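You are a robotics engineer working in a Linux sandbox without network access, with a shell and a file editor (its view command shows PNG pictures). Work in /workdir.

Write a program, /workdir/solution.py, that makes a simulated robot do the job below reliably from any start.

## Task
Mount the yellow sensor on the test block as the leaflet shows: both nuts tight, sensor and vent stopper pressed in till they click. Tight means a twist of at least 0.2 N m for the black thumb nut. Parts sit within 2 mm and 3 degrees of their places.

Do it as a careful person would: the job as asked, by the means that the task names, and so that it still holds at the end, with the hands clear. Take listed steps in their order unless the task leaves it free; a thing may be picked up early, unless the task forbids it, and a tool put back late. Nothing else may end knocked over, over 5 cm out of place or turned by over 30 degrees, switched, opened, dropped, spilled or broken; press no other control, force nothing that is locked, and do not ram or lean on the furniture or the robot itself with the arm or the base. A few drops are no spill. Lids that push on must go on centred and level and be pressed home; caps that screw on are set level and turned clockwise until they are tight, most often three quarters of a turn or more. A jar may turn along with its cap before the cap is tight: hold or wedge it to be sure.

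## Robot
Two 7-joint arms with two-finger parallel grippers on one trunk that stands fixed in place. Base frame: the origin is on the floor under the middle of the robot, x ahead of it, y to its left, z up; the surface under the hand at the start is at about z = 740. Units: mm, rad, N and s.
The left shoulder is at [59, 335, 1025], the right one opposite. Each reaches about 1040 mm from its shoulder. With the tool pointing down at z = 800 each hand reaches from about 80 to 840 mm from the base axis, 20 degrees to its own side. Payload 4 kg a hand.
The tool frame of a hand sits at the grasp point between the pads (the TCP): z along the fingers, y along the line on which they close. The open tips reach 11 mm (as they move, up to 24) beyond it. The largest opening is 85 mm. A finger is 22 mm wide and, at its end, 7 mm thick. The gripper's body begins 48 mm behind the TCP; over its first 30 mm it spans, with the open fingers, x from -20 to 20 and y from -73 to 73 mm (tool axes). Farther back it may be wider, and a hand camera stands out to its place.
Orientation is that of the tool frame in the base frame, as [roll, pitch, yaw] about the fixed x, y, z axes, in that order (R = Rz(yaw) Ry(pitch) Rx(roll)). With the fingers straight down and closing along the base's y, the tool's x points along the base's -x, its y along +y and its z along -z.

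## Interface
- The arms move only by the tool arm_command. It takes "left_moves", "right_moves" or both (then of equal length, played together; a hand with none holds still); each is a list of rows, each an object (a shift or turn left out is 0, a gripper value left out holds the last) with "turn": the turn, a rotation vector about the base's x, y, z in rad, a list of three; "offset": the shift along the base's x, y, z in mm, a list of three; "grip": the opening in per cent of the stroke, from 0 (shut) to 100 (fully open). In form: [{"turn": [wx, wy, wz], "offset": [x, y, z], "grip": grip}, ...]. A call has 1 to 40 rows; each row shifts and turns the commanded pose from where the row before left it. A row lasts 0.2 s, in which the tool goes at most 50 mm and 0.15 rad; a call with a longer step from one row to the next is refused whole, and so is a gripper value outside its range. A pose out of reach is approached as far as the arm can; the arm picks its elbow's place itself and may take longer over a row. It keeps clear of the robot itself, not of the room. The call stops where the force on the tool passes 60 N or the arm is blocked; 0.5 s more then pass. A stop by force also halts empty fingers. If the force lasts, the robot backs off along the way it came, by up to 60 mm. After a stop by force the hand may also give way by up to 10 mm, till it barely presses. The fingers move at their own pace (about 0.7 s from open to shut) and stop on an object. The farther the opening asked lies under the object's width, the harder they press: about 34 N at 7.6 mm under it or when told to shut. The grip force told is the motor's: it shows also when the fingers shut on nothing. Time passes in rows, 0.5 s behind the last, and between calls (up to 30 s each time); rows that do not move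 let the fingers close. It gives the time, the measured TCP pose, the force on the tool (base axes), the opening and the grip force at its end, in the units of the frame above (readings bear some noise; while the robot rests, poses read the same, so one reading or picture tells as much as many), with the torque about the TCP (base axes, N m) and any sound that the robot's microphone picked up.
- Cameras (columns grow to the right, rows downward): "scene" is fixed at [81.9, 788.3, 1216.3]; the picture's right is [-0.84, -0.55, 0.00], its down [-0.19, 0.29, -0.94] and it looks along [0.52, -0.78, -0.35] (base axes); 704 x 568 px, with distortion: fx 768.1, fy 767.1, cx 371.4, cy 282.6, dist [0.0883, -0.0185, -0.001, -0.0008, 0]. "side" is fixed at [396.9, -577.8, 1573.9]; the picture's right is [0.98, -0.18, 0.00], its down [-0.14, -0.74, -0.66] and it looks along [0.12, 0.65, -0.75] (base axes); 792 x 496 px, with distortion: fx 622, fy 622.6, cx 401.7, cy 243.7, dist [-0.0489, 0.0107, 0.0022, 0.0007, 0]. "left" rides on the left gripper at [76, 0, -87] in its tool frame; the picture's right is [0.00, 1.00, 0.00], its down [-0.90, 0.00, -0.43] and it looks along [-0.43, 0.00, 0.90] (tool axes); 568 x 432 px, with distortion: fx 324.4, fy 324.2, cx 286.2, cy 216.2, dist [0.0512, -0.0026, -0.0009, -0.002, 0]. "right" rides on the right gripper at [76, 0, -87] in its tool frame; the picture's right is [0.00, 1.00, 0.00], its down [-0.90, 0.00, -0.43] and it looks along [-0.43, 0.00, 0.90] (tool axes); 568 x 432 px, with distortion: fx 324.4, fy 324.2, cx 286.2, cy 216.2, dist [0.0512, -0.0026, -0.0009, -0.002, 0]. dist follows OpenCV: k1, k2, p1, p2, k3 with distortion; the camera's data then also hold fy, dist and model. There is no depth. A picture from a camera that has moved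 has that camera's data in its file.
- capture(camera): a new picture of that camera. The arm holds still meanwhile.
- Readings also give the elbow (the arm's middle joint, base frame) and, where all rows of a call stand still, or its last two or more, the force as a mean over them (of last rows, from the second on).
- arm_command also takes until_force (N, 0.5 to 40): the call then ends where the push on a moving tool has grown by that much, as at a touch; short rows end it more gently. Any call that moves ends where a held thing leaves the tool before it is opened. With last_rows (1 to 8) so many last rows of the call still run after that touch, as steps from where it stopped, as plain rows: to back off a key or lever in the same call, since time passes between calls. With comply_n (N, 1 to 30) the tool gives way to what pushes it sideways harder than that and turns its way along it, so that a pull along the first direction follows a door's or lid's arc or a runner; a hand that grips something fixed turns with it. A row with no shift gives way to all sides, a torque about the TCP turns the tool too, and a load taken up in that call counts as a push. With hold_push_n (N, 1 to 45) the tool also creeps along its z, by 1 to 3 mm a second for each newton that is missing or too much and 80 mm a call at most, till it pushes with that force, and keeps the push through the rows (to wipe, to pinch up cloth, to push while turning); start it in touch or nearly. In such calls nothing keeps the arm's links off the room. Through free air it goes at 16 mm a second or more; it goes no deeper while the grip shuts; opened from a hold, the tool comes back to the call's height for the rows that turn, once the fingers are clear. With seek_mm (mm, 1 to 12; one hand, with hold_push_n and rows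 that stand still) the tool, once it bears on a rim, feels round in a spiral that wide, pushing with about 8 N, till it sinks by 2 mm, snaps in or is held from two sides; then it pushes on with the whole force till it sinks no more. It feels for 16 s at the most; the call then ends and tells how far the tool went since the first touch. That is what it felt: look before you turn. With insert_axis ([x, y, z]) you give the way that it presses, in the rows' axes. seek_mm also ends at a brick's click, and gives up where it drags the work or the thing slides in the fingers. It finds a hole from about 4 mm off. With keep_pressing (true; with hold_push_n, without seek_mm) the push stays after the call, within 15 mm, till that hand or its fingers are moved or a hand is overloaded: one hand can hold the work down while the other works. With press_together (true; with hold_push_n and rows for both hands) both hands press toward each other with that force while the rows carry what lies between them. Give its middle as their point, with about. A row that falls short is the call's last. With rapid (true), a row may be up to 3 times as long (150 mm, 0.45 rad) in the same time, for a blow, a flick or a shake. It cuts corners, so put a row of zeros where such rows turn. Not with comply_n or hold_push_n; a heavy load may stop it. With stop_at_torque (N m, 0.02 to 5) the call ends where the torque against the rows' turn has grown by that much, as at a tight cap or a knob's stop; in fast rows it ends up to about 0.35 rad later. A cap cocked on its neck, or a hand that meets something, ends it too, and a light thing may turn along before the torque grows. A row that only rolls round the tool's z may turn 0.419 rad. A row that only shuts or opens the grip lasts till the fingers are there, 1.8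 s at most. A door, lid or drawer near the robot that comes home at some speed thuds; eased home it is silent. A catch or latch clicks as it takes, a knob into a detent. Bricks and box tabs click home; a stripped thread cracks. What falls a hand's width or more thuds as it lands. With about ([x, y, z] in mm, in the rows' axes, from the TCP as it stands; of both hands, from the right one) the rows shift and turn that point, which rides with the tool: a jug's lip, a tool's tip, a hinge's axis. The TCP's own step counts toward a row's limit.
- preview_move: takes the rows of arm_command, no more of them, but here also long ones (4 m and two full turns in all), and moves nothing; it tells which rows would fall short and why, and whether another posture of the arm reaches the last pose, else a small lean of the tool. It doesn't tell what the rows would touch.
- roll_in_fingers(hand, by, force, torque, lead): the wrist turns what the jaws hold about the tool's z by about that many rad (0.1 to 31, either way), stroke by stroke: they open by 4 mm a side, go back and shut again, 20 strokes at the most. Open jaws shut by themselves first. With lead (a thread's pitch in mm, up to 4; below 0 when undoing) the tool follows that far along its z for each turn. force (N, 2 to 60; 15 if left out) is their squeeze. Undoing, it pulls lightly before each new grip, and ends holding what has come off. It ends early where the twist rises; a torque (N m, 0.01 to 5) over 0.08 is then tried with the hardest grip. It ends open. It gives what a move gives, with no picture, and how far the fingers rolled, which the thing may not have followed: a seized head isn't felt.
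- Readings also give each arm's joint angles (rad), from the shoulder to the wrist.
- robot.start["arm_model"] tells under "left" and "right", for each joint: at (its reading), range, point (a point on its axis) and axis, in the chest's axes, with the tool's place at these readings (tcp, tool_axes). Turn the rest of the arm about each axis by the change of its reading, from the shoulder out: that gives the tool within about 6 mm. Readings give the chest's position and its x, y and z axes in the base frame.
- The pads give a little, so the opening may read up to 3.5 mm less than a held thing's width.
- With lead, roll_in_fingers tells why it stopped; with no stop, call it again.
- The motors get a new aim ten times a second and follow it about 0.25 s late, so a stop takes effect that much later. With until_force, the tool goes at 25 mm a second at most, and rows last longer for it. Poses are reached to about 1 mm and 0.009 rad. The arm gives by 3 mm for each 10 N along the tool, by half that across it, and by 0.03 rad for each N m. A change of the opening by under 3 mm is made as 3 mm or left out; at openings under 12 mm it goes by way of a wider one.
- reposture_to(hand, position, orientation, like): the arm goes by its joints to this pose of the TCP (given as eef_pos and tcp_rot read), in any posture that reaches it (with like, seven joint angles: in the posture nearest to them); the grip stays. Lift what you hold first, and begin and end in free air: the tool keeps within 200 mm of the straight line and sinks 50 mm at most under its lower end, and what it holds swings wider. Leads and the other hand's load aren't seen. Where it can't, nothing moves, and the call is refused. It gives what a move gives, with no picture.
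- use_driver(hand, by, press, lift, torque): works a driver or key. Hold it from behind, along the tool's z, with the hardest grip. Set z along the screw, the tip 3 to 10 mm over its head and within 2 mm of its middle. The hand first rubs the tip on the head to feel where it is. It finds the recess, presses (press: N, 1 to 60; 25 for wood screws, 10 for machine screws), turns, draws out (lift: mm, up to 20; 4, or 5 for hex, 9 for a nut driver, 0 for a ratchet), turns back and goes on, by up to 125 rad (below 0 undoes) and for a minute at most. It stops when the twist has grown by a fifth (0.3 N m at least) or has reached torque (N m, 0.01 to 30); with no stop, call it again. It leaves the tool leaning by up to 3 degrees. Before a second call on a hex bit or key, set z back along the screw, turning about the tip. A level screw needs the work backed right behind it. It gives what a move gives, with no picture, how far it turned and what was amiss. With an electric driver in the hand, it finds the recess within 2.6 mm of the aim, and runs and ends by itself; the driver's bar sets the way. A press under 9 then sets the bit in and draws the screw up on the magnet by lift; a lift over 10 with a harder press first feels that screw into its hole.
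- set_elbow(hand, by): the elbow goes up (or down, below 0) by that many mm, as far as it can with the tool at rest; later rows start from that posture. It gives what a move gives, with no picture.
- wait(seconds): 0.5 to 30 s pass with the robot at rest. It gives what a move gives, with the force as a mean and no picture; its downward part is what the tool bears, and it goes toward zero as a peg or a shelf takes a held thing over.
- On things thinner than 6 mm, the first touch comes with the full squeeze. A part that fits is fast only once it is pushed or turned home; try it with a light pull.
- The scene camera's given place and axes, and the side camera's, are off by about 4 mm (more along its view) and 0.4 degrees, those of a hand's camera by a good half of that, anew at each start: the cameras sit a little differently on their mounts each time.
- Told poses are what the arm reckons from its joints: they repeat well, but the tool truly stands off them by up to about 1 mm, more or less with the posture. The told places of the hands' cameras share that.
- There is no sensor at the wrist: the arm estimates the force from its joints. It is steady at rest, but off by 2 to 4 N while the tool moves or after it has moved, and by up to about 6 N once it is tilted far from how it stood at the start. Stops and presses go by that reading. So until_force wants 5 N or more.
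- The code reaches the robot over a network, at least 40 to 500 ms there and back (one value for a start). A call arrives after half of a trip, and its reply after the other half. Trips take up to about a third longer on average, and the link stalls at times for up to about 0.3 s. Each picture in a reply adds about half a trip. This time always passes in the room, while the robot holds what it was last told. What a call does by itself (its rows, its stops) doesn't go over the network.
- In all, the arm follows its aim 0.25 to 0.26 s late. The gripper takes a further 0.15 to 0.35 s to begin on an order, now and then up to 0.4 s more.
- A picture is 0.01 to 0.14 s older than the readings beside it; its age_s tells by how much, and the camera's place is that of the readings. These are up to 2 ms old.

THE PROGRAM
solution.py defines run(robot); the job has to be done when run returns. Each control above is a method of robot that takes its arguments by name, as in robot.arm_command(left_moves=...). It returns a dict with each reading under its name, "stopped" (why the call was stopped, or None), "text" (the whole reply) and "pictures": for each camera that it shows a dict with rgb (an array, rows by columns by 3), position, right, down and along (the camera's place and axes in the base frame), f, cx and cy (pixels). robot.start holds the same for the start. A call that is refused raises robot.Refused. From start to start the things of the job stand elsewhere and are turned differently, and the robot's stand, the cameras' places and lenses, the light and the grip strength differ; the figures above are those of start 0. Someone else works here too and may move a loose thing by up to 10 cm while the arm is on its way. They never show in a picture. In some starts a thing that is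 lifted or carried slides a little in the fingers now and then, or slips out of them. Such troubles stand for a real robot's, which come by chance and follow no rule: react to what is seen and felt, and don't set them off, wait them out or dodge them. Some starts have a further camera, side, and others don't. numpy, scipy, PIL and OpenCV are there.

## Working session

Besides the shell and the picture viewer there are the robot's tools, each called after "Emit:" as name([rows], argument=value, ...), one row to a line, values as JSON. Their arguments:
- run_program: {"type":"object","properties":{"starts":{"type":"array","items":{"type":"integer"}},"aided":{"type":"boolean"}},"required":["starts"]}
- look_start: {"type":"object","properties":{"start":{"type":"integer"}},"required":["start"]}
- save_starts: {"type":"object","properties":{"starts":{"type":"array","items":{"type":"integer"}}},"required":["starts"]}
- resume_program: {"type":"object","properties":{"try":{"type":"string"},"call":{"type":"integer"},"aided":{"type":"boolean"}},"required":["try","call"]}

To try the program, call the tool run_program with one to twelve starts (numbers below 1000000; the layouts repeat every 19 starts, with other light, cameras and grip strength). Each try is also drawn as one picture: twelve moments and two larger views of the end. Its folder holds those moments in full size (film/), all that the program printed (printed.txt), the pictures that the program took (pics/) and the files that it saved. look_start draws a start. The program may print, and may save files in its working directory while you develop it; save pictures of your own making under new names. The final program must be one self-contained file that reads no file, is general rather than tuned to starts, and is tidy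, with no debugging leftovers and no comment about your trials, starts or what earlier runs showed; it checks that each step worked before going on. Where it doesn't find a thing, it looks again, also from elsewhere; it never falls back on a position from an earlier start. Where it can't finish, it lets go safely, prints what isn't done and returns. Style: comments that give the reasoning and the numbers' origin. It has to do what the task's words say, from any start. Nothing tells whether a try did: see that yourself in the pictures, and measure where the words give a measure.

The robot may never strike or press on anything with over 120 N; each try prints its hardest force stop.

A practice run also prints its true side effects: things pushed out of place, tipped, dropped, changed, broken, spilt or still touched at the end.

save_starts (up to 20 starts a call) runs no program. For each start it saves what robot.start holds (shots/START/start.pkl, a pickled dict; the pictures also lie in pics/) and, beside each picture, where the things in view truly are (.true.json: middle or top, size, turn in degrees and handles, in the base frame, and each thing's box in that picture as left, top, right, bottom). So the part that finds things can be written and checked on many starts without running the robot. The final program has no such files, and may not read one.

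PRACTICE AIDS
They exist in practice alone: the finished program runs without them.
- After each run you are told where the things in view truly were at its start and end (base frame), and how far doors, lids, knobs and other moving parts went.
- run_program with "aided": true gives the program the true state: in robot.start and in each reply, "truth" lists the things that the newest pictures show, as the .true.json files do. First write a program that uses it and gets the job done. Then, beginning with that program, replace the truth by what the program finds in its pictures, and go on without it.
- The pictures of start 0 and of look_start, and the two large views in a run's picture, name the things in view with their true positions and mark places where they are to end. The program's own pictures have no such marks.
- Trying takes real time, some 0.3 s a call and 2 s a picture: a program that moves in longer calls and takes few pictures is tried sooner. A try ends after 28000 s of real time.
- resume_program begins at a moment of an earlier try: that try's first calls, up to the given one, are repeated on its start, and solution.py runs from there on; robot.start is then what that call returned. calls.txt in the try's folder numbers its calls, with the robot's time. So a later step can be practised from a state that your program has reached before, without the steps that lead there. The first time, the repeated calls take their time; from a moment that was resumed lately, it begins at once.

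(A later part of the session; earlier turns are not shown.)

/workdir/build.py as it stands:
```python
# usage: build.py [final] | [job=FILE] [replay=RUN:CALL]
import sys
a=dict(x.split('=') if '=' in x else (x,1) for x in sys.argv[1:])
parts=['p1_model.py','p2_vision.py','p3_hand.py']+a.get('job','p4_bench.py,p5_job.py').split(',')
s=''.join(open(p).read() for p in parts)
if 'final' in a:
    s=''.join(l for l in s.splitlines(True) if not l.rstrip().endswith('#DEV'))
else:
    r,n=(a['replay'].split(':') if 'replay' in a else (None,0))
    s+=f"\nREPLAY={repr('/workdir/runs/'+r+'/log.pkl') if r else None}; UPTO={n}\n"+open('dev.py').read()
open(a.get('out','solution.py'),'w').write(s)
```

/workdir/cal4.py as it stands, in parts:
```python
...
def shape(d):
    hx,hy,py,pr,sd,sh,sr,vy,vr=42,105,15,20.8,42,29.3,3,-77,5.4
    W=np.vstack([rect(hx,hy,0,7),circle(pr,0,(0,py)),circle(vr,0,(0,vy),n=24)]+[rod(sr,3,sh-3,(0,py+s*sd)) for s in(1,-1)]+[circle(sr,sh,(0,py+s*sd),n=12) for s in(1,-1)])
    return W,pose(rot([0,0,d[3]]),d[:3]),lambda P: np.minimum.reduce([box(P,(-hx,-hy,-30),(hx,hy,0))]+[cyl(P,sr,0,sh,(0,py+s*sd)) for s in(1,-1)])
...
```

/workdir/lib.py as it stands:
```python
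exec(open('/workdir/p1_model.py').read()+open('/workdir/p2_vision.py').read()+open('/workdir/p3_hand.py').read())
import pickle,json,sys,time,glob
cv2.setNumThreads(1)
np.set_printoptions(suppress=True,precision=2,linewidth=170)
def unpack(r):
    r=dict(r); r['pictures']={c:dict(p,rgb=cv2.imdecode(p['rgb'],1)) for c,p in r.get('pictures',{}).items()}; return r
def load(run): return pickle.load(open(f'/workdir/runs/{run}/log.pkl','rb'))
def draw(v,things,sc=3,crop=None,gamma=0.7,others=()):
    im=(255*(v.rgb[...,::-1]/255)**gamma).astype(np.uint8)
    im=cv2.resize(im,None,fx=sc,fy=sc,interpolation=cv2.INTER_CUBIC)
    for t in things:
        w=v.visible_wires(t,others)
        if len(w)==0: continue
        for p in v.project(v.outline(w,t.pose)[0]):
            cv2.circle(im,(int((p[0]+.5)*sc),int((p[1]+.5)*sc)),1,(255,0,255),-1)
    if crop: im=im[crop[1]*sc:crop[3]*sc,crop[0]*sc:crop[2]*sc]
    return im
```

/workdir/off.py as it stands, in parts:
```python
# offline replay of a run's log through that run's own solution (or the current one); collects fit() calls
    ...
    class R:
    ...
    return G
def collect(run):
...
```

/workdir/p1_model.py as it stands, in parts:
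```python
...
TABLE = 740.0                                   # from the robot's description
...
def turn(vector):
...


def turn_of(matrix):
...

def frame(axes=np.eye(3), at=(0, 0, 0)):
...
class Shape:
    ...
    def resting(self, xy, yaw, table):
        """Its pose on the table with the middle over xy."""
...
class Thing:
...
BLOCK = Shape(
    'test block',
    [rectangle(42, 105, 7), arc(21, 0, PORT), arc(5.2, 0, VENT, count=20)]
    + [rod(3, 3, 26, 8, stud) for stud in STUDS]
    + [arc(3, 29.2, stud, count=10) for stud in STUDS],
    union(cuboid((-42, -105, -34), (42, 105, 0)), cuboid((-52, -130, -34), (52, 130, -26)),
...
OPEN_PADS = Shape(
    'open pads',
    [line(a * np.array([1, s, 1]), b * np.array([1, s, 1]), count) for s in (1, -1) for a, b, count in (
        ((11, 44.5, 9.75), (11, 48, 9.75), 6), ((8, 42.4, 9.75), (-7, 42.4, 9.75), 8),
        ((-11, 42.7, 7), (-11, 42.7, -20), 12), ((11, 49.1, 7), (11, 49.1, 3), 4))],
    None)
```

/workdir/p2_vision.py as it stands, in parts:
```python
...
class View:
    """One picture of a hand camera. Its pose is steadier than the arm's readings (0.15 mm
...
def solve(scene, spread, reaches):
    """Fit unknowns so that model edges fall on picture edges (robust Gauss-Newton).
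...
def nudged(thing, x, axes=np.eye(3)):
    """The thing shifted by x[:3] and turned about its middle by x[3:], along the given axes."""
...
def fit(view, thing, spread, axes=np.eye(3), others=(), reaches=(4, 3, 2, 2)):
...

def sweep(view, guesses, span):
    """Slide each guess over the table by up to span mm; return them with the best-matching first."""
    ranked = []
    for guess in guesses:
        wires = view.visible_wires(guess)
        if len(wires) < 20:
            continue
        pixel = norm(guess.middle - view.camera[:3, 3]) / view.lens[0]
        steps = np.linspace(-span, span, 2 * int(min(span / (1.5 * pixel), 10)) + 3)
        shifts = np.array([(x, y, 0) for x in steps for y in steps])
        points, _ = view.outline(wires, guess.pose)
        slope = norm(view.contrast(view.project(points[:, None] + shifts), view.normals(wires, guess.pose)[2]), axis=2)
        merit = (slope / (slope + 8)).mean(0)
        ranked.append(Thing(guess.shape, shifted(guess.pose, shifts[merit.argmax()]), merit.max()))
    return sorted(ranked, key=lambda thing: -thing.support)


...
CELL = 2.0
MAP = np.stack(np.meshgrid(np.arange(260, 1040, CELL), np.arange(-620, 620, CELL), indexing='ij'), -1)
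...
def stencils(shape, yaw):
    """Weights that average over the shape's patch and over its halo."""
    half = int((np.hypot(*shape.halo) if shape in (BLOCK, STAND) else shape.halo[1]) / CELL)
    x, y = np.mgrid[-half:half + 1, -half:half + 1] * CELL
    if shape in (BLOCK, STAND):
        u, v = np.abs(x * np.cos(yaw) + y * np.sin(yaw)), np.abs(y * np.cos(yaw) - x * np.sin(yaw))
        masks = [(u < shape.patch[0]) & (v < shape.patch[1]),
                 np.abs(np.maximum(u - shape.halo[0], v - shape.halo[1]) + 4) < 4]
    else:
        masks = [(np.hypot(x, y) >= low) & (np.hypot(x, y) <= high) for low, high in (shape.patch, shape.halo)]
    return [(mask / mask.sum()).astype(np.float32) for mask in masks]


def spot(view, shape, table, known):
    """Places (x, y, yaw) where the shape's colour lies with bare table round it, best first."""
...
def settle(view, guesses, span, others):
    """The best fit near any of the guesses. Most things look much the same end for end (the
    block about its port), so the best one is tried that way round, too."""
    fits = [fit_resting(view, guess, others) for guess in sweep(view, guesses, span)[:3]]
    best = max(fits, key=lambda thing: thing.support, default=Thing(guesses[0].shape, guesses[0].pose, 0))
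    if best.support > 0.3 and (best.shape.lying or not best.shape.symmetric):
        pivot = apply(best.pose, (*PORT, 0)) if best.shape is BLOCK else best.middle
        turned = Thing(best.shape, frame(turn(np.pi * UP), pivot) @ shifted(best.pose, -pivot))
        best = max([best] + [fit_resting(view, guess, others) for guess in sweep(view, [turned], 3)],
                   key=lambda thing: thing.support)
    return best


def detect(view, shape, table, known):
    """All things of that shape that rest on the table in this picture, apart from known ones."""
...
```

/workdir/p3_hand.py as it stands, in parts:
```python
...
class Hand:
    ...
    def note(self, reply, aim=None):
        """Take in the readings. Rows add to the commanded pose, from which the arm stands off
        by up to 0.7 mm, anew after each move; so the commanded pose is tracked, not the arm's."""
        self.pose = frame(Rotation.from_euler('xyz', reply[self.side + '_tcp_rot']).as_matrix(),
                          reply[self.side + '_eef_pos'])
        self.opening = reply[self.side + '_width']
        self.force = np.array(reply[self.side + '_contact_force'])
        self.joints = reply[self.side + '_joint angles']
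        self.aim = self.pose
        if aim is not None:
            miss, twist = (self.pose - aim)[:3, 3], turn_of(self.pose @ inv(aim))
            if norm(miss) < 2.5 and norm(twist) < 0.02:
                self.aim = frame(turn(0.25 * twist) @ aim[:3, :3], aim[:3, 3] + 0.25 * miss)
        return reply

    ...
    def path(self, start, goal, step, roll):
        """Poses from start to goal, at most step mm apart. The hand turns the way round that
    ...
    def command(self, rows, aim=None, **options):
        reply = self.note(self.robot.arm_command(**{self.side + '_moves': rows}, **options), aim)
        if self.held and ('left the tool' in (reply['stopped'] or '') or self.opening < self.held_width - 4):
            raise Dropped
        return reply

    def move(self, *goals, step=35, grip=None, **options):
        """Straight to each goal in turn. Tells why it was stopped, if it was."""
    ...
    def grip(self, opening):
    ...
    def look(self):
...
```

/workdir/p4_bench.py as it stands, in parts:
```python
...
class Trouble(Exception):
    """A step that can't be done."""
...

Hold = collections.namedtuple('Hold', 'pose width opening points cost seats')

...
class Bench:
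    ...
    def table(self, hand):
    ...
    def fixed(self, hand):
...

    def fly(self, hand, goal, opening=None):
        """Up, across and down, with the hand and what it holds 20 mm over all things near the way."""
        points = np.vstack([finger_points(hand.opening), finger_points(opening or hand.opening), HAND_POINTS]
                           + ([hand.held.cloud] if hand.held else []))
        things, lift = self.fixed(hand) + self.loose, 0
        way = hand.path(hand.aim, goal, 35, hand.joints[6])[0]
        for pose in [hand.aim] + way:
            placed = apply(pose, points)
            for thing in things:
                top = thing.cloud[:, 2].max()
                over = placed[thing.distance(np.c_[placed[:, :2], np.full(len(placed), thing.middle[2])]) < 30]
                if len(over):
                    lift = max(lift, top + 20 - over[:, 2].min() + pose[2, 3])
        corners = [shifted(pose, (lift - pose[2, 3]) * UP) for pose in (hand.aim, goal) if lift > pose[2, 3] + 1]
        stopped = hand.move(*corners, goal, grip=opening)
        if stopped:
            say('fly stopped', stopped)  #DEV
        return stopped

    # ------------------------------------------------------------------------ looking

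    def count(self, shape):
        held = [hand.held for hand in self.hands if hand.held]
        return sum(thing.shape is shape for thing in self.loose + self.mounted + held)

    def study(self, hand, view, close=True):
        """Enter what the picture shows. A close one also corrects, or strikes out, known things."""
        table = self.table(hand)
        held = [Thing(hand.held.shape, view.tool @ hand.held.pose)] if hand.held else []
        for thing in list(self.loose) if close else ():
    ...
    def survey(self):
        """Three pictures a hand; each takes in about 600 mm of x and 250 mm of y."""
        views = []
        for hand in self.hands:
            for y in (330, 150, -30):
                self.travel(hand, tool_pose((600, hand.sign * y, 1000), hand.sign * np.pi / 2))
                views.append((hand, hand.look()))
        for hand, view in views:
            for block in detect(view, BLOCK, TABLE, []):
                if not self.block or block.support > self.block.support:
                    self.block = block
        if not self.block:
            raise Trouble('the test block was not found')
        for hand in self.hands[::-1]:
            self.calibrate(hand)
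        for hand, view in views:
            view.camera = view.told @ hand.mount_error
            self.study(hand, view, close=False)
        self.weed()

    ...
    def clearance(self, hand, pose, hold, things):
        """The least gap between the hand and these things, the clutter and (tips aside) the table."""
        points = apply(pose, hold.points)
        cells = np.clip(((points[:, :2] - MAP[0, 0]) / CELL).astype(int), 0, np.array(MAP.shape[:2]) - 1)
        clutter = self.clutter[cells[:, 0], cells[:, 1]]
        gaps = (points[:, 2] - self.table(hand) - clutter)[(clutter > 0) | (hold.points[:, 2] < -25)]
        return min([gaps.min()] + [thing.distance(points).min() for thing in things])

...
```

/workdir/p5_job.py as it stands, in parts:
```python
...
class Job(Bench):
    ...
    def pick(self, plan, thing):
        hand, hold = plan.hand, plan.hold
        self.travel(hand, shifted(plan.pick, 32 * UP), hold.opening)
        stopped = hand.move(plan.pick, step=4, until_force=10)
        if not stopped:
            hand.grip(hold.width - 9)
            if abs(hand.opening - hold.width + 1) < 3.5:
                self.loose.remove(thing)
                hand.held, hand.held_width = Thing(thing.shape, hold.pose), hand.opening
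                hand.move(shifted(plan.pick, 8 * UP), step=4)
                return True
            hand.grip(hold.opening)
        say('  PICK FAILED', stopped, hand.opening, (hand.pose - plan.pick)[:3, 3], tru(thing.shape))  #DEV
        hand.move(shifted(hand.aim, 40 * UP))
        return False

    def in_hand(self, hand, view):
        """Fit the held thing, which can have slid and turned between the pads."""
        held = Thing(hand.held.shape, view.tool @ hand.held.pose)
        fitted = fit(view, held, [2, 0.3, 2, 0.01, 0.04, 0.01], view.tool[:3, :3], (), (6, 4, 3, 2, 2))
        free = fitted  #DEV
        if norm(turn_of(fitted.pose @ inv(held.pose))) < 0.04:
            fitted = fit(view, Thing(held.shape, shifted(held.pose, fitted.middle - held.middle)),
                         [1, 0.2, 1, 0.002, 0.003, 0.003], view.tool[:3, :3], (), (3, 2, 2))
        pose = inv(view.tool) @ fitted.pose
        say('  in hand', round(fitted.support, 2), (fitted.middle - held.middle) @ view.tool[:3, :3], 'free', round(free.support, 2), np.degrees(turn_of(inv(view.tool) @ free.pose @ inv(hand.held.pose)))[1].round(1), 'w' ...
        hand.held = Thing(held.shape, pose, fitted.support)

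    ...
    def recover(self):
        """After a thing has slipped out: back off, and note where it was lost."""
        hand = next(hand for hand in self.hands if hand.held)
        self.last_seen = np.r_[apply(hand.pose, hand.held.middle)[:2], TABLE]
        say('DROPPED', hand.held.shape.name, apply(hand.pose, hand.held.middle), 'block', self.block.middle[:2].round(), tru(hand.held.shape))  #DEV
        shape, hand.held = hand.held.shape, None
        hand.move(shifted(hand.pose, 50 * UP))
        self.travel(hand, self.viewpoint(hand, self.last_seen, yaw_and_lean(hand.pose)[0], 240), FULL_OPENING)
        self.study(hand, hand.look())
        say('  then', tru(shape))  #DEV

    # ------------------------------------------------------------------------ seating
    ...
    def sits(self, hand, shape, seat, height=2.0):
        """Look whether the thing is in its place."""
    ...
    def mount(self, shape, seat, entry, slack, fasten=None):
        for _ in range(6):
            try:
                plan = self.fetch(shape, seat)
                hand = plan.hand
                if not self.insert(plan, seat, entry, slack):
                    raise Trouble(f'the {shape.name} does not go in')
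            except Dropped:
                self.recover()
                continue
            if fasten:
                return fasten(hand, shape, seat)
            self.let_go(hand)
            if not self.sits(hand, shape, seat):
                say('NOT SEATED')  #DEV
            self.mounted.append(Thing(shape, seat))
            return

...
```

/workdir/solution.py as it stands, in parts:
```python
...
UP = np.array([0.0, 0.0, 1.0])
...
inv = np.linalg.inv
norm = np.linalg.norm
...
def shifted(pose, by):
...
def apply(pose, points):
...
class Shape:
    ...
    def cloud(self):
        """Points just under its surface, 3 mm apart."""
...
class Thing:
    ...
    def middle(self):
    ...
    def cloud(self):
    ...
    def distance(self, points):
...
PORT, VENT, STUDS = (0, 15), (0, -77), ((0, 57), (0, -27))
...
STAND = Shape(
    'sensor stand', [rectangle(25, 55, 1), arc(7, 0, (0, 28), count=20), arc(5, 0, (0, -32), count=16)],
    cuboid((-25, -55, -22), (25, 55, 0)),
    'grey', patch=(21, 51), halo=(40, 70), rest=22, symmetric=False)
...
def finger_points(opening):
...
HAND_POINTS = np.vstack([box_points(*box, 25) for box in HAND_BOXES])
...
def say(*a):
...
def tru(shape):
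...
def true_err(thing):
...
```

View /workdir/v/a.png

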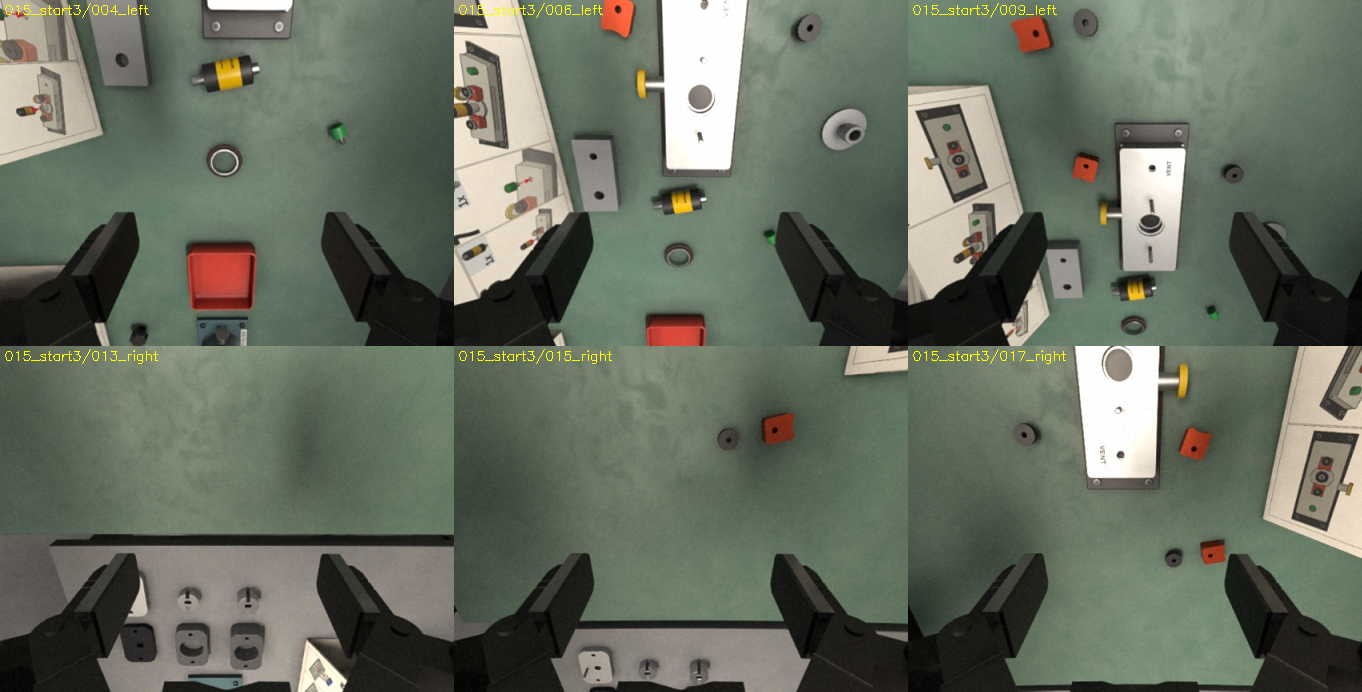

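```bash
cd /workdir && cat > t1.py <<'E'
exec(open('lib.py').read())
for run,calls in (('015_start0',(65,66,102,103,132,133)),('015_start1',None)):
    L=load(run)
    for n,(name,k,r) in enumerate(L):
        if 'left the tool' in str(r.get('stopped')):
            h='left' if 'left_moves' in k else 'right'
            rows=k[h+'_moves']
            p0=L[n-1][2].get(h+'_eef_pos') or L[n-2][2][h+'_eef_pos']
            R=Rotation.from_euler('xyz',r[h+'_tcp_rot']).as_matrix()
            print(run,n,h,len(rows),'from',p0,'to',r[h+'_eef_pos'],'dt',r['time_s']-(L[n-1][2].get('time_s') or L[n-2][2]['time_s']),'toolx',R[:,0],'tooly',R[:,1],'w',r[h+'_width'],r.get('heard'))
            print('   ',r['stopped'])
L=load('015_start0')
print(L[66][2]['text'])
E
python3 t1.py; cat runs/015_start0/printed.txt | tail -20
```

```text
015_start0 66 left 28 from [418.9, -36.8, 776.3] to [428.1, -27.7, 856.6] dt 1.6999999999999886 toolx [-0.02 -1.    0.  ] tooly [-1.    0.02 -0.  ] w 21.2 None
    stopped in row 5 (left hand): the held thing left the tool; the commanded pose is now the measured one
015_start0 103 left 12 from [374.6, -21.8, 776.0] to [449.0, 11.0, 855.6] dt 2.0 toolx [ 0.32 -0.95 -0.  ] tooly [-0.95 -0.32  0.  ] w 20.7 None
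    stopped in row 6 (left hand): the held thing left the tool; the commanded pose is now the measured one
015_start0 133 right 8 from [769.1, -255.7, 777.2] to [529.3, -162.8, 793.9] dt 2.5 toolx [0.26 0.96 0.13] tooly [ 0.97 -0.26  0.01] w 14.0 None
    stopped in row 8 (right hand): the held thing left the tool; the commanded pose is now the measured one
015_start1 44 left 2 from [628.2, 81.8, 800.8] to [626.0, 81.4, 833.8] dt 1.299999999999983 toolx [0.69 0.72 0.03] tooly [ 0.72 -0.69  0.02] w 41.5 None
    stopped in row 2 (left hand): the held thing left the tool; the commanded pose is now the measured one
time_s: 151.2
left_eef_pos: [428.1, -27.7, 856.6]
left_tcp_rot: [-3.14, 0.0, -1.592]
left_contact_force: [-0.7, 0.1, 0.3]
left_wrist_torque: [0.03, -0.18, 0.37]
left_width: 21.2
left_grasp_force: 0.0
left_joint angles: [0.684, 0.677, -0.14, 1.539, 0.112, 0.93, 0.733]
left_elbow: [267.0, 168.0, 1352.9]
right_eef_pos: [379.9, -480.5, 1019.8]
right_tcp_rot: [-3.138, -0.002, 1.571]
right_contact_force: [-1.7, 0.4, -0.8]
right_wrist_torque: [-0.02, -0.22, -0.05]
right_width: 85.1
right_grasp_force: 0.0
right_joint angles: [-0.459, 0.147, -0.019, 1.789, 0.003, 1.211, 2.011]
right_elbow: [112.0, -361.9, 1441.0]
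left joints allow a turn about the tool's z of: [2.967, -4.712]
chest position: [-0.2, -0.1, 1024.7]
chest axes: [[1.0, 0.0, 0.0], [0.0, 1.0, 0.0], [0.0, 0.0, 1.0]]
stopped in row 5 (left hand): the held thing left the tool; the commanded pose is now the measured one
[66] DROPPED claw clamp [428.16 -25.7  844.4 ] block [631. 115.] (358,-29,758 y-66 t127) (766,5,749 y-40 t0)
[103] DROPPED claw clamp [448.35  12.93 843.4 ] block [631. 115.] (370,-172,751 y-139 t6) (629,167,783 y90 t0)
[133] DROPPED thumb nut [ 530.01 -160.52  776.25] block [631. 115.] (754,-143,748 y97 t0) (590,-185,748 y-44 t0)
[158]   PICK FAILED None 33.6 [-0.15  0.24 -0.74] (726,-228,748 y94 t0) (532,-160,748 y-46 t0)
cpu 47 calls 258
```

```bash
cd /workdir && cat > t2.py <<'E'
exec(open('lib.py').read())
L=load('015_start3')
for n,(name,k,r) in enumerate(L):
    if name=='capture':
        v=View(unpack(r)['pictures'][k['camera']],85,np.eye(4))
        def mounted(view, mount, x): return view.told @ mount @ frame(turn(x[3:6]), x[:3])
        x,s=solve(lambda x: [(v, mounted(v, np.eye(4), x), Thing(OPEN_PADS, v.tool), ())],[1.5, 1.5, 2.6, 0.004, 0.004, 0.004], (12, 8, 4, 2))
        print(n,k,x[:3],s)
        for cam in (v.told,mounted(v,np.eye(4),x)):
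            v.camera=cam
            for x_,y_,yaw in spot(v,BLOCK,TABLE,[]):
                yaws = yaw + np.radians(np.arange(-8, 9, 2))
                b=settle(v,[Thing(BLOCK,BLOCK.resting((x_,y_),a,TABLE)) for a in yaws],14,())
                b2=fit(v,b,[5,5,4,0.005,0.005,0.1],reaches=(5,4,3,2,2))
                print('   ',round(x_),round(y_),round(yaw,2),b.middle,round(b.support,2),b2.middle,round(b2.support,2))
E
python3 t2.py
```

```text
3 {'camera': 'left'} [-0.6   1.05  1.22] 0.7995643860942873
    792 293 2.36 [788.86 296.45 774.  ] 0.24 [788.5  296.37 774.6 ] 0.24
    861 365 2.36 [851.42 352.25 774.  ] 0.3 [851.66 352.24 773.9 ] 0.3
    793 295 2.36 [788.8  297.91 774.  ] 0.24 [788.7  297.89 774.12] 0.24
    861 368 2.36 [851.21 353.62 774.  ] 0.29 [851.74 353.66 773.87] 0.29
5 {'camera': 'left'} [-0.58  1.06  1.24] 0.7908255839183306
    579 97 2.95 [580.19  79.43 774.04] 0.33 [580.1   78.29 777.97] 0.42
    586 196 2.95 [580.17 166.33 774.03] 0.33 [580.58 165.6  777.38] 0.39
    581 98 2.95 [580.43  81.11 774.04] 0.36 [580.43  80.   777.4 ] 0.42
    586 198 2.95 [580.68 167.98 774.03] 0.35 [580.98 167.34 776.87] 0.38
7 {'camera': 'left'} [-0.58  1.08  1.18] 0.7923293454063994
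    579 80 0.0 [581.04 130.39 774.03] 0.51 [581.08 128.61 776.09] 0.52
    823 53 2.75 [827.39  56.46 774.  ] 0.28 [828.59  56.87 772.11] 0.28
    580 81 0.0 [581.27 115.28 774.04] 0.55 [581.39 114.43 775.69] 0.57
    821 51 2.75 [819.33  49.5  774.  ] 0.28 [820.53  50.25 772.51] 0.28
10 {'camera': 'right'} [0.42 1.18 0.38] 0.7174217601045482
    835 -478 0.79 [ 833.23 -467.07  774.  ] 0.14 [ 833.49 -466.9   773.87] 0.14
    359 -475 2.36 [ 342.58 -489.66  774.  ] 0.18 [ 342.71 -489.47  774.43] 0.18
    837 -480 0.79 [ 827.44 -475.28  774.  ] 0.15 [ 826.84 -474.83  774.36] 0.15
    358 -477 2.36 [ 342.6  -492.47  774.  ] 0.19 [ 342.66 -492.34  774.37] 0.19
12 {'camera': 'right'} [0.39 1.2  0.33] 0.7088271685851211
    723 -488 0.59 [ 718.5  -502.06  774.  ] 0.12 [ 718.43 -501.73  774.28] 0.12
    474 -485 2.55 [ 460.01 -483.03  774.  ] 0.28 [ 459.73 -483.64  773.55] 0.28
    724 -490 0.59 [ 711.93 -501.32  774.  ] 0.12 [ 711.99 -501.3   773.91] 0.12
    474 -488 2.55 [ 466.91 -487.44  774.  ] 0.3 [ 467.07 -487.05  774.32] 0.3
14 {'camera': 'right'} [0.4  1.19 0.34] 0.6964098799337735
    821 46 0.0 [806.91  38.31 774.  ] 0.39 [807.48  37.88 773.02] 0.39
    579 91 2.95 [578.78  73.31 773.99] 0.4 [578.73  73.18 773.26] 0.4
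    822 44 0.0 [807.13  36.97 774.  ] 0.38 [807.52  36.79 773.28] 0.39
    580 90 2.95 [587.52 103.22 774.  ] 0.31 [587.47 103.69 775.  ] 0.31
```

```bash
cd /workdir && cat > t2.py <<'E'
exec(open('lib.py').read())
L=load('015_start3')
print([(t['name'],t['centre']) for t in L[0][2]['truth'] if 'stand' in t['name'] or 'block' in t['name']])
ims=[]
for n,yy in ((7,115),(7,100),(5,100)):
    name,k,r=L[n]
    v=View(unpack(r)['pictures'][k['camera']],85,np.eye(4))
    def mounted(view, mount, x): return view.told @ mount @ frame(turn(x[3:6]), x[:3])
    x,s=solve(lambda x: [(v, mounted(v, np.eye(4), x), Thing(OPEN_PADS, v.tool), ())],[1.5, 1.5, 2.6, 0.004, 0.004, 0.004], (12, 8, 4, 2))
    v.camera=mounted(v,np.eye(4),x)
    b=fit(v,Thing(BLOCK,frame(np.eye(3),(581,yy,774))),[5,5,1,0.005,0.005,0.1],reaches=(5,4,3,2,2)); print(b.middle,b.support,np.degrees(turn_of(b.pose)))
    ims.append(draw(v,[b],3,(225,0 if n==5 else 140,385,220 if n==5 else 360),1))
cv2.imwrite('v/a.png',np.hstack(ims))
E
python3 t2.py
```

```text
[('sensor stand', [720.0, 240.0, 751.0])]
[581.32 114.93 775.06] 0.8329183084844248 [-0.02 -0.06 -0.34]
[581.35 100.15 775.16] 0.5173604685514962 [ 0.04  0.15 -0.43]
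[580.46 102.22 775.77] 0.4260565964797041 [ 0.01  0.03 -0.38]
```

View /workdir/v/a.png

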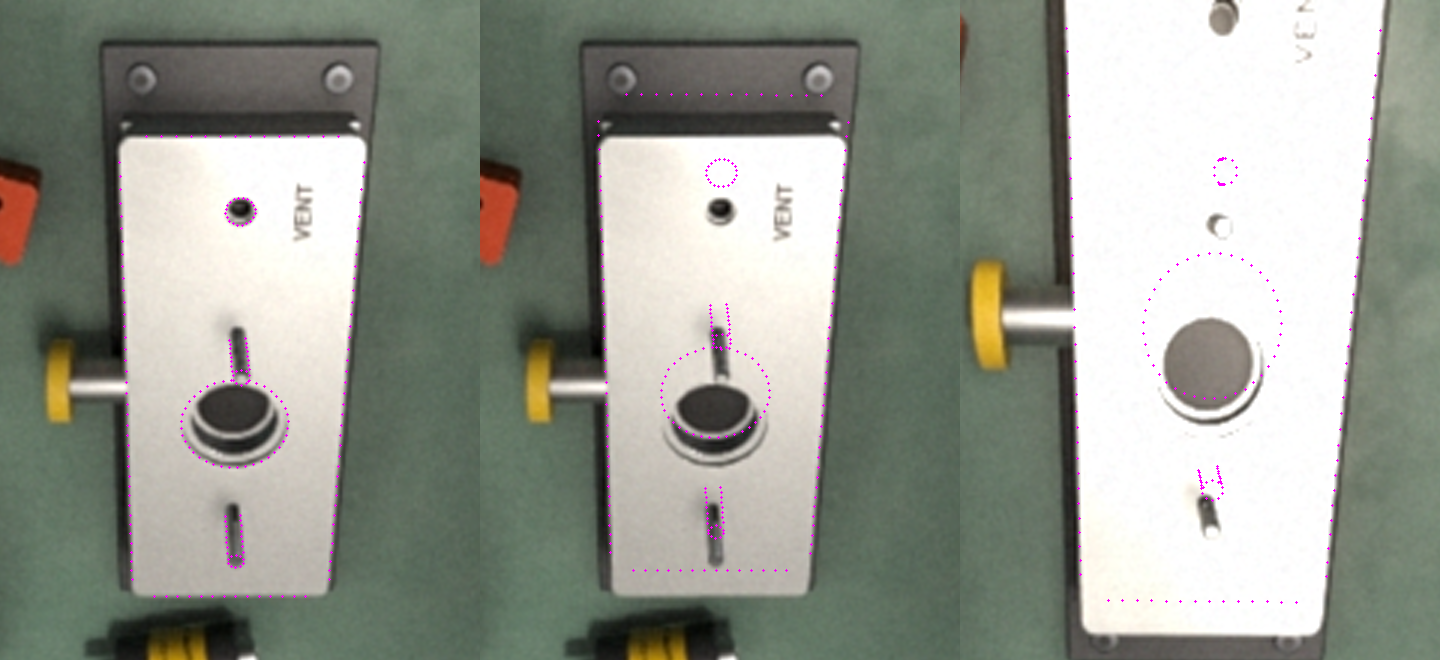

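```bash
cd /workdir && cat > t1.py <<'E'
exec(open('lib.py').read())
for run in ('015_start0','015_start2'):
    L=load(run); out=[]
    for n,(name,k,r) in enumerate(L):
        for h in ('left','right'):
            rows=k.get(h+'_moves')
            if rows and 'grip' in rows[0]:
                out.append(f"{h[0]}{rows[0]['grip']*.85:.1f}>{r[h+'_width']}/{r[h+'_grasp_force']:.0f}")
    print(' '.join(o for o in out if not o[1:].startswith('85.0')))
E
python3 t1.py; cat runs/015_start1/trace.txt | cut -c1-200
```

```text
l58.6>58.4/0 l41.6>49.7/34 l59.7>59.6/0 l30.8>30.4/0 l13.8>22.8/30 l32.8>33.1/0 l38.0>38.0/0 l21.0>29.9/28 l38.0>37.5/0 l21.0>29.9/29 l39.9>40.5/0 l38.0>38.0/0 l21.0>29.9/29 l39.9>40.0/0 l38.0>38.0/0 l21.0>29.9/28 l38.0>38.0/0 l21.0>29.9/29 l39.9>40.0/0 r33.6>34.0/0 r16.6>25.3/34 r33.6>33.1/0 r16.6>25.3/33 r35.3>34.7/0 r33.6>33.6/0 r16.6>16.8/0 r33.6>33.6/0 r33.6>33.6/0 r16.6>26.0/29 r36.0>36.1/0 l33.6>34.0/0 l16.6>26.0/29 l33.6>33.1/0 l16.6>26.0/30 l40.0>40.5/0 l23.0>32.0/33 l42.0>42.1/0 l0.0>0.0/26 l25.8>25.5/0 l8.8>17.7/23 l27.7>27.1/0 l0.0>0.0/27
r58.6>59.2/0 r41.6>50.4/36 r60.4>60.5/0 r58.6>59.2/0 r41.6>49.9/40 r59.9>60.1/0 l30.8>30.4/0 l13.8>22.0/36 l32.0>32.3/0 r38.0>38.5/0 r21.0>29.9/38 r39.9>40.0/0 r38.0>38.1/0 r21.0>29.9/44 r39.9>40.0/0 r33.6>33.7/0 r16.6>24.9/39 r33.6>34.1/0 r16.6>24.9/35 l40.0>40.5/0 l23.0>31.9/44 l41.9>41.6/0 l0.0>0.0/24 l25.8>26.4/0 l8.8>17.6/35 l27.6>27.9/0 l0.0>0.0/36
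[22] right calibrated 0.8548127652448994 [-0.46 -0.02  0.01] [-0.19  3.04 -1.41] block [629.53  64.35 774.49]
[31] left calibrated 0.850255392277907 [-0.15 -0.07  0.02] [-0.53  1.16 -0.25] block [629.82  64.33 774.96]
[33]   refit vent stopper 0.47 [ 1.88  1.52 -0.  ]
[33] centring ring left 0.85 [597.72 297.95 747.95] 0.78 stage None [537.97   0.76  -1.18]
[39]   in hand 0.38 [0.96 0.11 0.31] free 0.37 -1.4 w 49.2 true [-0.1 -0.4  4.5]
[41]   lowered [0.45 0.52 5.24] [-0.7  0.5  0.8]
[42]   seek [0.35 1.62 3.54] [-4.2 -1.9  9.1] 
[43] DROPPED centring ring [629.43  82.54 785.63] block [630.  64.] (629,81,776 y148 t1)
[46]   then (630,80,776 y148 t0)
[94]   refit vent stopper 0.46 [-1.44  1.17  0.  ]
[100]   refit vent stopper 0.35 [-1.91  1.08 -0.  ]
[100]   found vent stopper [667.65 359.75 749.96] 0.61
```

```bash
cd /workdir && cat > t1.py <<'E'
exec(open('lib.py').read())
L=load('015_start1')
for n in range(35,45):
    r=L[n][2]; t=[t for t in r.get('truth',[]) if 'ring' in t['name']]
    print(n,L[n][0],r.get('time_s'),r.get('left_eef_pos'),r.get('left_width'),r.get('left_grasp_force'),[(a['centre'],a['tilt'],a['yaw']) for a in t],(r.get('stopped') or '')[:50])
import off
G,F=off.collect('015_start1')
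F=[f for f in F if f[0]==39]
n,v,c,t=F[1]
cv2.imwrite('v/a.png',np.hstack([draw(v,[],3,(170,200,400,432)),draw(v,[t],3,(170,200,400,432))]))
E
python3 t1.py
```

```text
35 arm_command 109.8 [598.9, 297.7, 763.0] 58.3 0.0 [([598.0, 299.0, 745.0], 0, 165.0)] 
36 arm_command 111.2 [598.9, 297.4, 763.3] 49.2 30.9 [([600.0, 298.0, 745.0], 0, 166.0)] 
37 arm_command 112.3 [598.3, 298.1, 770.6] 49.2 30.5 [([599.0, 299.0, 753.0], 0, 166.0)] 
38 arm_command 116.1 [630.7, 80.3, 809.3] 49.2 28.6 [([632.0, 80.0, 788.0], 1, 148.0)] 
39 capture None None None None [([632.0, 80.0, 788.0], 1, 148.0)] 
40 arm_command 117.7 [630.2, 78.7, 800.4] 49.2 28.8 [([631.0, 79.0, 779.0], 0, 148.0)] 
41 arm_command 119.5 [629.5, 79.2, 799.0] 49.2 28.2 [([631.0, 80.0, 778.0], 0, 148.0)] stopped in row 5 (left hand): the force on the too
42 arm_command 136.9 [629.4, 80.3, 797.3] 49.2 27.1 [([630.0, 81.0, 776.0], 0, 150.0)] 
43 arm_command 153.9 [628.2, 81.8, 800.8] 39.6 4.8 [([629.0, 81.0, 776.0], 1, 148.0)] 
44 arm_command 155.2 [626.0, 81.4, 833.8] 41.5 0.0 [([630.0, 80.0, 776.0], 0, 148.0)] stopped in row 2 (left hand): the held thing left 
Not done: the centring ring was not found
```

View /workdir/v/a.png

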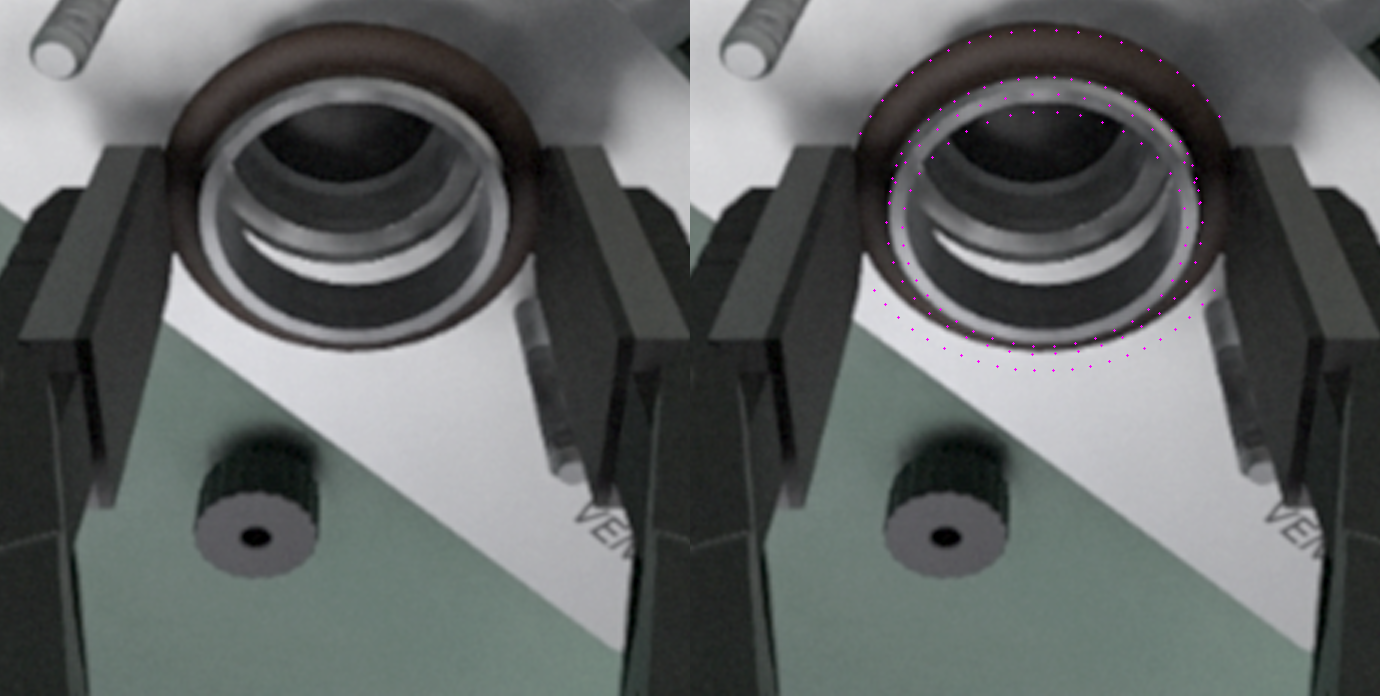

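```bash
cd /workdir && cp -r p*.py /tmp/ && mkdir -p old && cp p*.py old/ && python3 - <<'E'
import re
def sub(f,a,b):
    s=open(f).read(); assert s.count(a)==1,(f,a,s.count(a)); open(f,'w').write(s.replace(a,b))
# vision
sub('p2_vision.py','''def sweep(view, guesses, span):
    """Slide each guess over the table by up to span mm; return them with the best-matching first."""''',
'''def sweep(view, guesses, span, plane=np.eye(3)[:2]):
    """Slide each guess in the plane by up to span mm; return them with the best-matching first."""''')
sub('p2_vision.py','''np.array([(x, y, 0) for x in steps for y in steps])''','''np.array([(x, y) for x in steps for y in steps]) @ plane''')
sub('p2_vision.py','''        if shape in (BLOCK, STAND):
            yaws = yaw + np.radians(np.arange(-8, 9, 2))
        else:
            yaws = [0] if shape.symmetric and not shape.lying else np.radians(np.arange(0, 360, 10))
        guesses = [Thing(shape, shape.resting((x, y), a, table)) for a in yaws]
''','''        if shape in (BLOCK, STAND):
            yaws = yaw + np.radians(np.arange(-9, 10, 3))
        else:
            yaws = [0] if shape.symmetric and not shape.lying else np.radians(np.arange(0, 360, 10))
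        guesses = [Thing(shape, shape.resting((x, y), a, table)) for a in yaws]
        if shape is BLOCK:                      # its foot plate is grey, too, and longer
            guesses = [Thing(shape, guess.pose @ frame(turn(end * UP), (0, along, 0)))
                       for guess in guesses for along in (0, 28, -28) for end in (0, np.pi)]
''')
sub('p2_vision.py','''    if best.support > 0.3 and (best.shape.lying or not best.shape.symmetric):
        pivot = apply(best.pose, (*PORT, 0)) if best.shape is BLOCK else best.middle
        turned = Thing(best.shape, frame(turn(np.pi * UP), pivot) @ shifted(best.pose, -pivot))
        best''','''    if best.support > 0.3 and (best.shape.lying or not best.shape.symmetric):
        turned = nudged(best, np.r_[0, 0, 0, np.pi * UP])
        best''')
sub('p2_vision.py','''Most things look much the same end for end (the
    block about its port), so the best one is tried that way round, too."""''','''Most things look much the same end for end, so
    the best one is tried that way round, too."""''')
# hand
sub('p3_hand.py','''        self.force = np.array''','''        self.squeeze = reply[self.side + '_grasp_force']
        self.force = np.array''')
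sub('p3_hand.py','''('left the tool' in (reply['stopped'] or '') or self.opening < self.held_width - 4)''','''('left the tool' in (reply['stopped'] or '') or self.squeeze < 6)''')
# bench
s=open('p4_bench.py').read()
a=s.index('    def fly('); b=s.index('    # ------------------------------------------------------------------------ looking')
s=s[:a]+'''    def fly(self, hand, goal, opening=None):
        """Up, across and down, with the hand and what it holds 15 mm over all things near the way.
        A held thing is carried no higher than that, so that it falls but little if it slips."""
        points = np.vstack([finger_points(hand.opening), finger_points(opening or hand.opening), HAND_POINTS]
                           + ([hand.held.cloud[::5]] if hand.held else []))
        things = [(thing, thing.cloud[:, 2].max()) for thing in self.fixed(hand) + self.loose]
        way = np.array([hand.aim] + hand.path(hand.aim, goal, 25 if hand.held else 35, hand.joints[6])[0])
        heights = way[:, 2, 3].copy()
        if hand.held:
            heights[1:-1] = 0
        for k, pose in enumerate(way):
            placed = apply(pose, points)
            ground = self.table(hand) + self.clutter_at(placed)
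            for thing, top in things:
                near = thing.distance(np.c_[placed[:, :2], np.full(len(placed), thing.middle[2])]) < 25
                ground[near] = np.maximum(ground[near], top)
            heights[k] = max(heights[k], pose[2, 3] + 15 + (ground - placed[:, 2]).max())
        apart = norm(way[:, None, :2, 3] - way[None, :, :2, 3], axis=-1)
        way[:, 2, 3] = (heights - apart).max(1)                 # climbs at 45 degrees
        stopped = hand.move(*way[int(way[0, 2, 3] < hand.aim[2, 3] + 1):], *[goal] * int(way[-1, 2, 3] > goal[2, 3] + 0.01), step=48, grip=opening)
        if stopped:
            say('FLY stopped', stopped)  #DEV
        return stopped

    def clutter_at(self, points):
        cells = np.clip(((points[:, :2] - MAP[0, 0]) / CELL).astype(int), 0, np.array(MAP.shape[:2]) - 1)
        return self.clutter[cells[:, 0], cells[:, 1]]

'''+s[b:]
open('p4_bench.py','w').write(s)
sub('p4_bench.py','''        cells = np.clip(((points[:, :2] - MAP[0, 0]) / CELL).astype(int), 0, np.array(MAP.shape[:2]) - 1)
        clutter = self.clutter[cells[:, 0], cells[:, 1]]
        gaps''','''        clutter = self.clutter_at(points)
        gaps''')
sub('p4_bench.py','''                views.append((hand, hand.look()))
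        for hand, view in views:
            for block in detect(view, BLOCK, TABLE, []):''','''                views.append((hand, hand.look()))
            hand.mount_error = mount_from_pads([view for _, view in views[-3:]])
        for hand, view in sorted(views, key=lambda pair: abs(pair[1].tool[1, 3])):
            view.camera = view.told @ hand.mount_error
            for block in detect(view, BLOCK, TABLE, []) if not self.block or self.block.support < 0.7 else ():''')
sub('p4_bench.py','''        def mounted(view, mount, x):
            return view.told @ mount @ frame(turn(x[3:6]), x[:3])

        # The pads first, as they are found from far off; then all together.
        slack = [1.5, 1.5, 2.6, 0.004, 0.004, 0.004]
        x, _ = solve(lambda x: [(view, mounted(view, np.eye(4), x), Thing(OPEN_PADS, view.tool), ()) for view in views],
                     slack, (12, 8, 4, 2))
        mount = frame(turn(x[3:]), x[:3])
        views[0].camera = views[0].told @ mount
''','''        mount, slack = hand.mount_error, MOUNT_SLACK
''')
sub('p4_bench.py','''Hold = collections''','''MOUNT_SLACK = [1.5, 1.5, 2.6, 0.004, 0.004, 0.004]      # a good half of 4 mm and 0.4 degrees


def mounted(view, mount, x):
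    return view.told @ mount @ frame(turn(x[3:6]), x[:3])


def mount_from_pads(views):
    """How the camera sits on its hand, from where the open pads show in its pictures."""
    x, _ = solve(lambda x: [(view, mounted(view, np.eye(4), x), Thing(OPEN_PADS, view.tool), ()) for view in views],
                 MOUNT_SLACK, (12, 8, 4, 2))
    return frame(turn(x[3:]), x[:3])


Hold = collections''')
# job
sub('p5_job.py','''            hand.grip(hold.width - 9)
            if abs(hand.opening - hold.width + 1) < 3.5:''','''            hand.grip(hold.width - 4.5)
            say('  grip', hand.opening, hand.squeeze)  #DEV
            if hand.squeeze > 8 and hand.opening < hold.width + 2.5:''')
sub('p5_job.py','''        fitted = fit(view, held, [2, 0.3, 2, 0.01, 0.04, 0.01], view.tool[:3, :3], (), (6, 4, 3, 2, 2))
''','''        axes = view.tool[:3, :3]
        guesses = sweep(view, [nudged(held, np.r_[0, 0, 0, 0, a, 0], axes) for a in np.arange(-4, 5) * 0.08], 8, axes.T[[0, 2]])
        fitted = max((fit(view, guess, [2, 0.3, 2, 0.01, 0.04, 0.01], axes, (), (4, 3, 2, 2)) for guess in guesses[:3] + [held]), key=lambda thing: thing.support)
''')
sub('p5_job.py','''np.degrees(turn_of(inv(view.tool) @ free.pose @ inv(hand.held.pose)))[1].round(1), 'w', hand.opening, 'true', true_err(fitted))  #DEV''','''np.degrees(turn_of(inv(view.tool) @ free.pose @ inv(hand.held.pose)))[1].round(1), 'w', hand.opening, 'true', true_err(fitted), tru(held.shape))  #DEV''')
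sub('p5_job.py','''                self.recover()
                continue
''','''                hand = self.recover()
                if norm((self.last_seen - (self.block.pose @ seat)[:3, 3])[:2]) < 60 and hand.block and self.sits(hand, shape, seat, 3):
                    say('FELL INTO its seat')  #DEV
                    if fasten == self.tighten:
                        raise Trouble('dev: nut on stud')
                    if fasten:
                        return fasten(hand, shape, seat)
                    self.mounted.append(Thing(shape, seat))
                    return
                continue
''')
sub('p5_job.py','''        say('  then', tru(shape))  #DEV
''','''        say('  THEN', tru(shape))  #DEV
        return hand
''')
E
python3 build.py && python3 -c "exec(open('solution.py').read())" && echo ok
```

```text
ok
```

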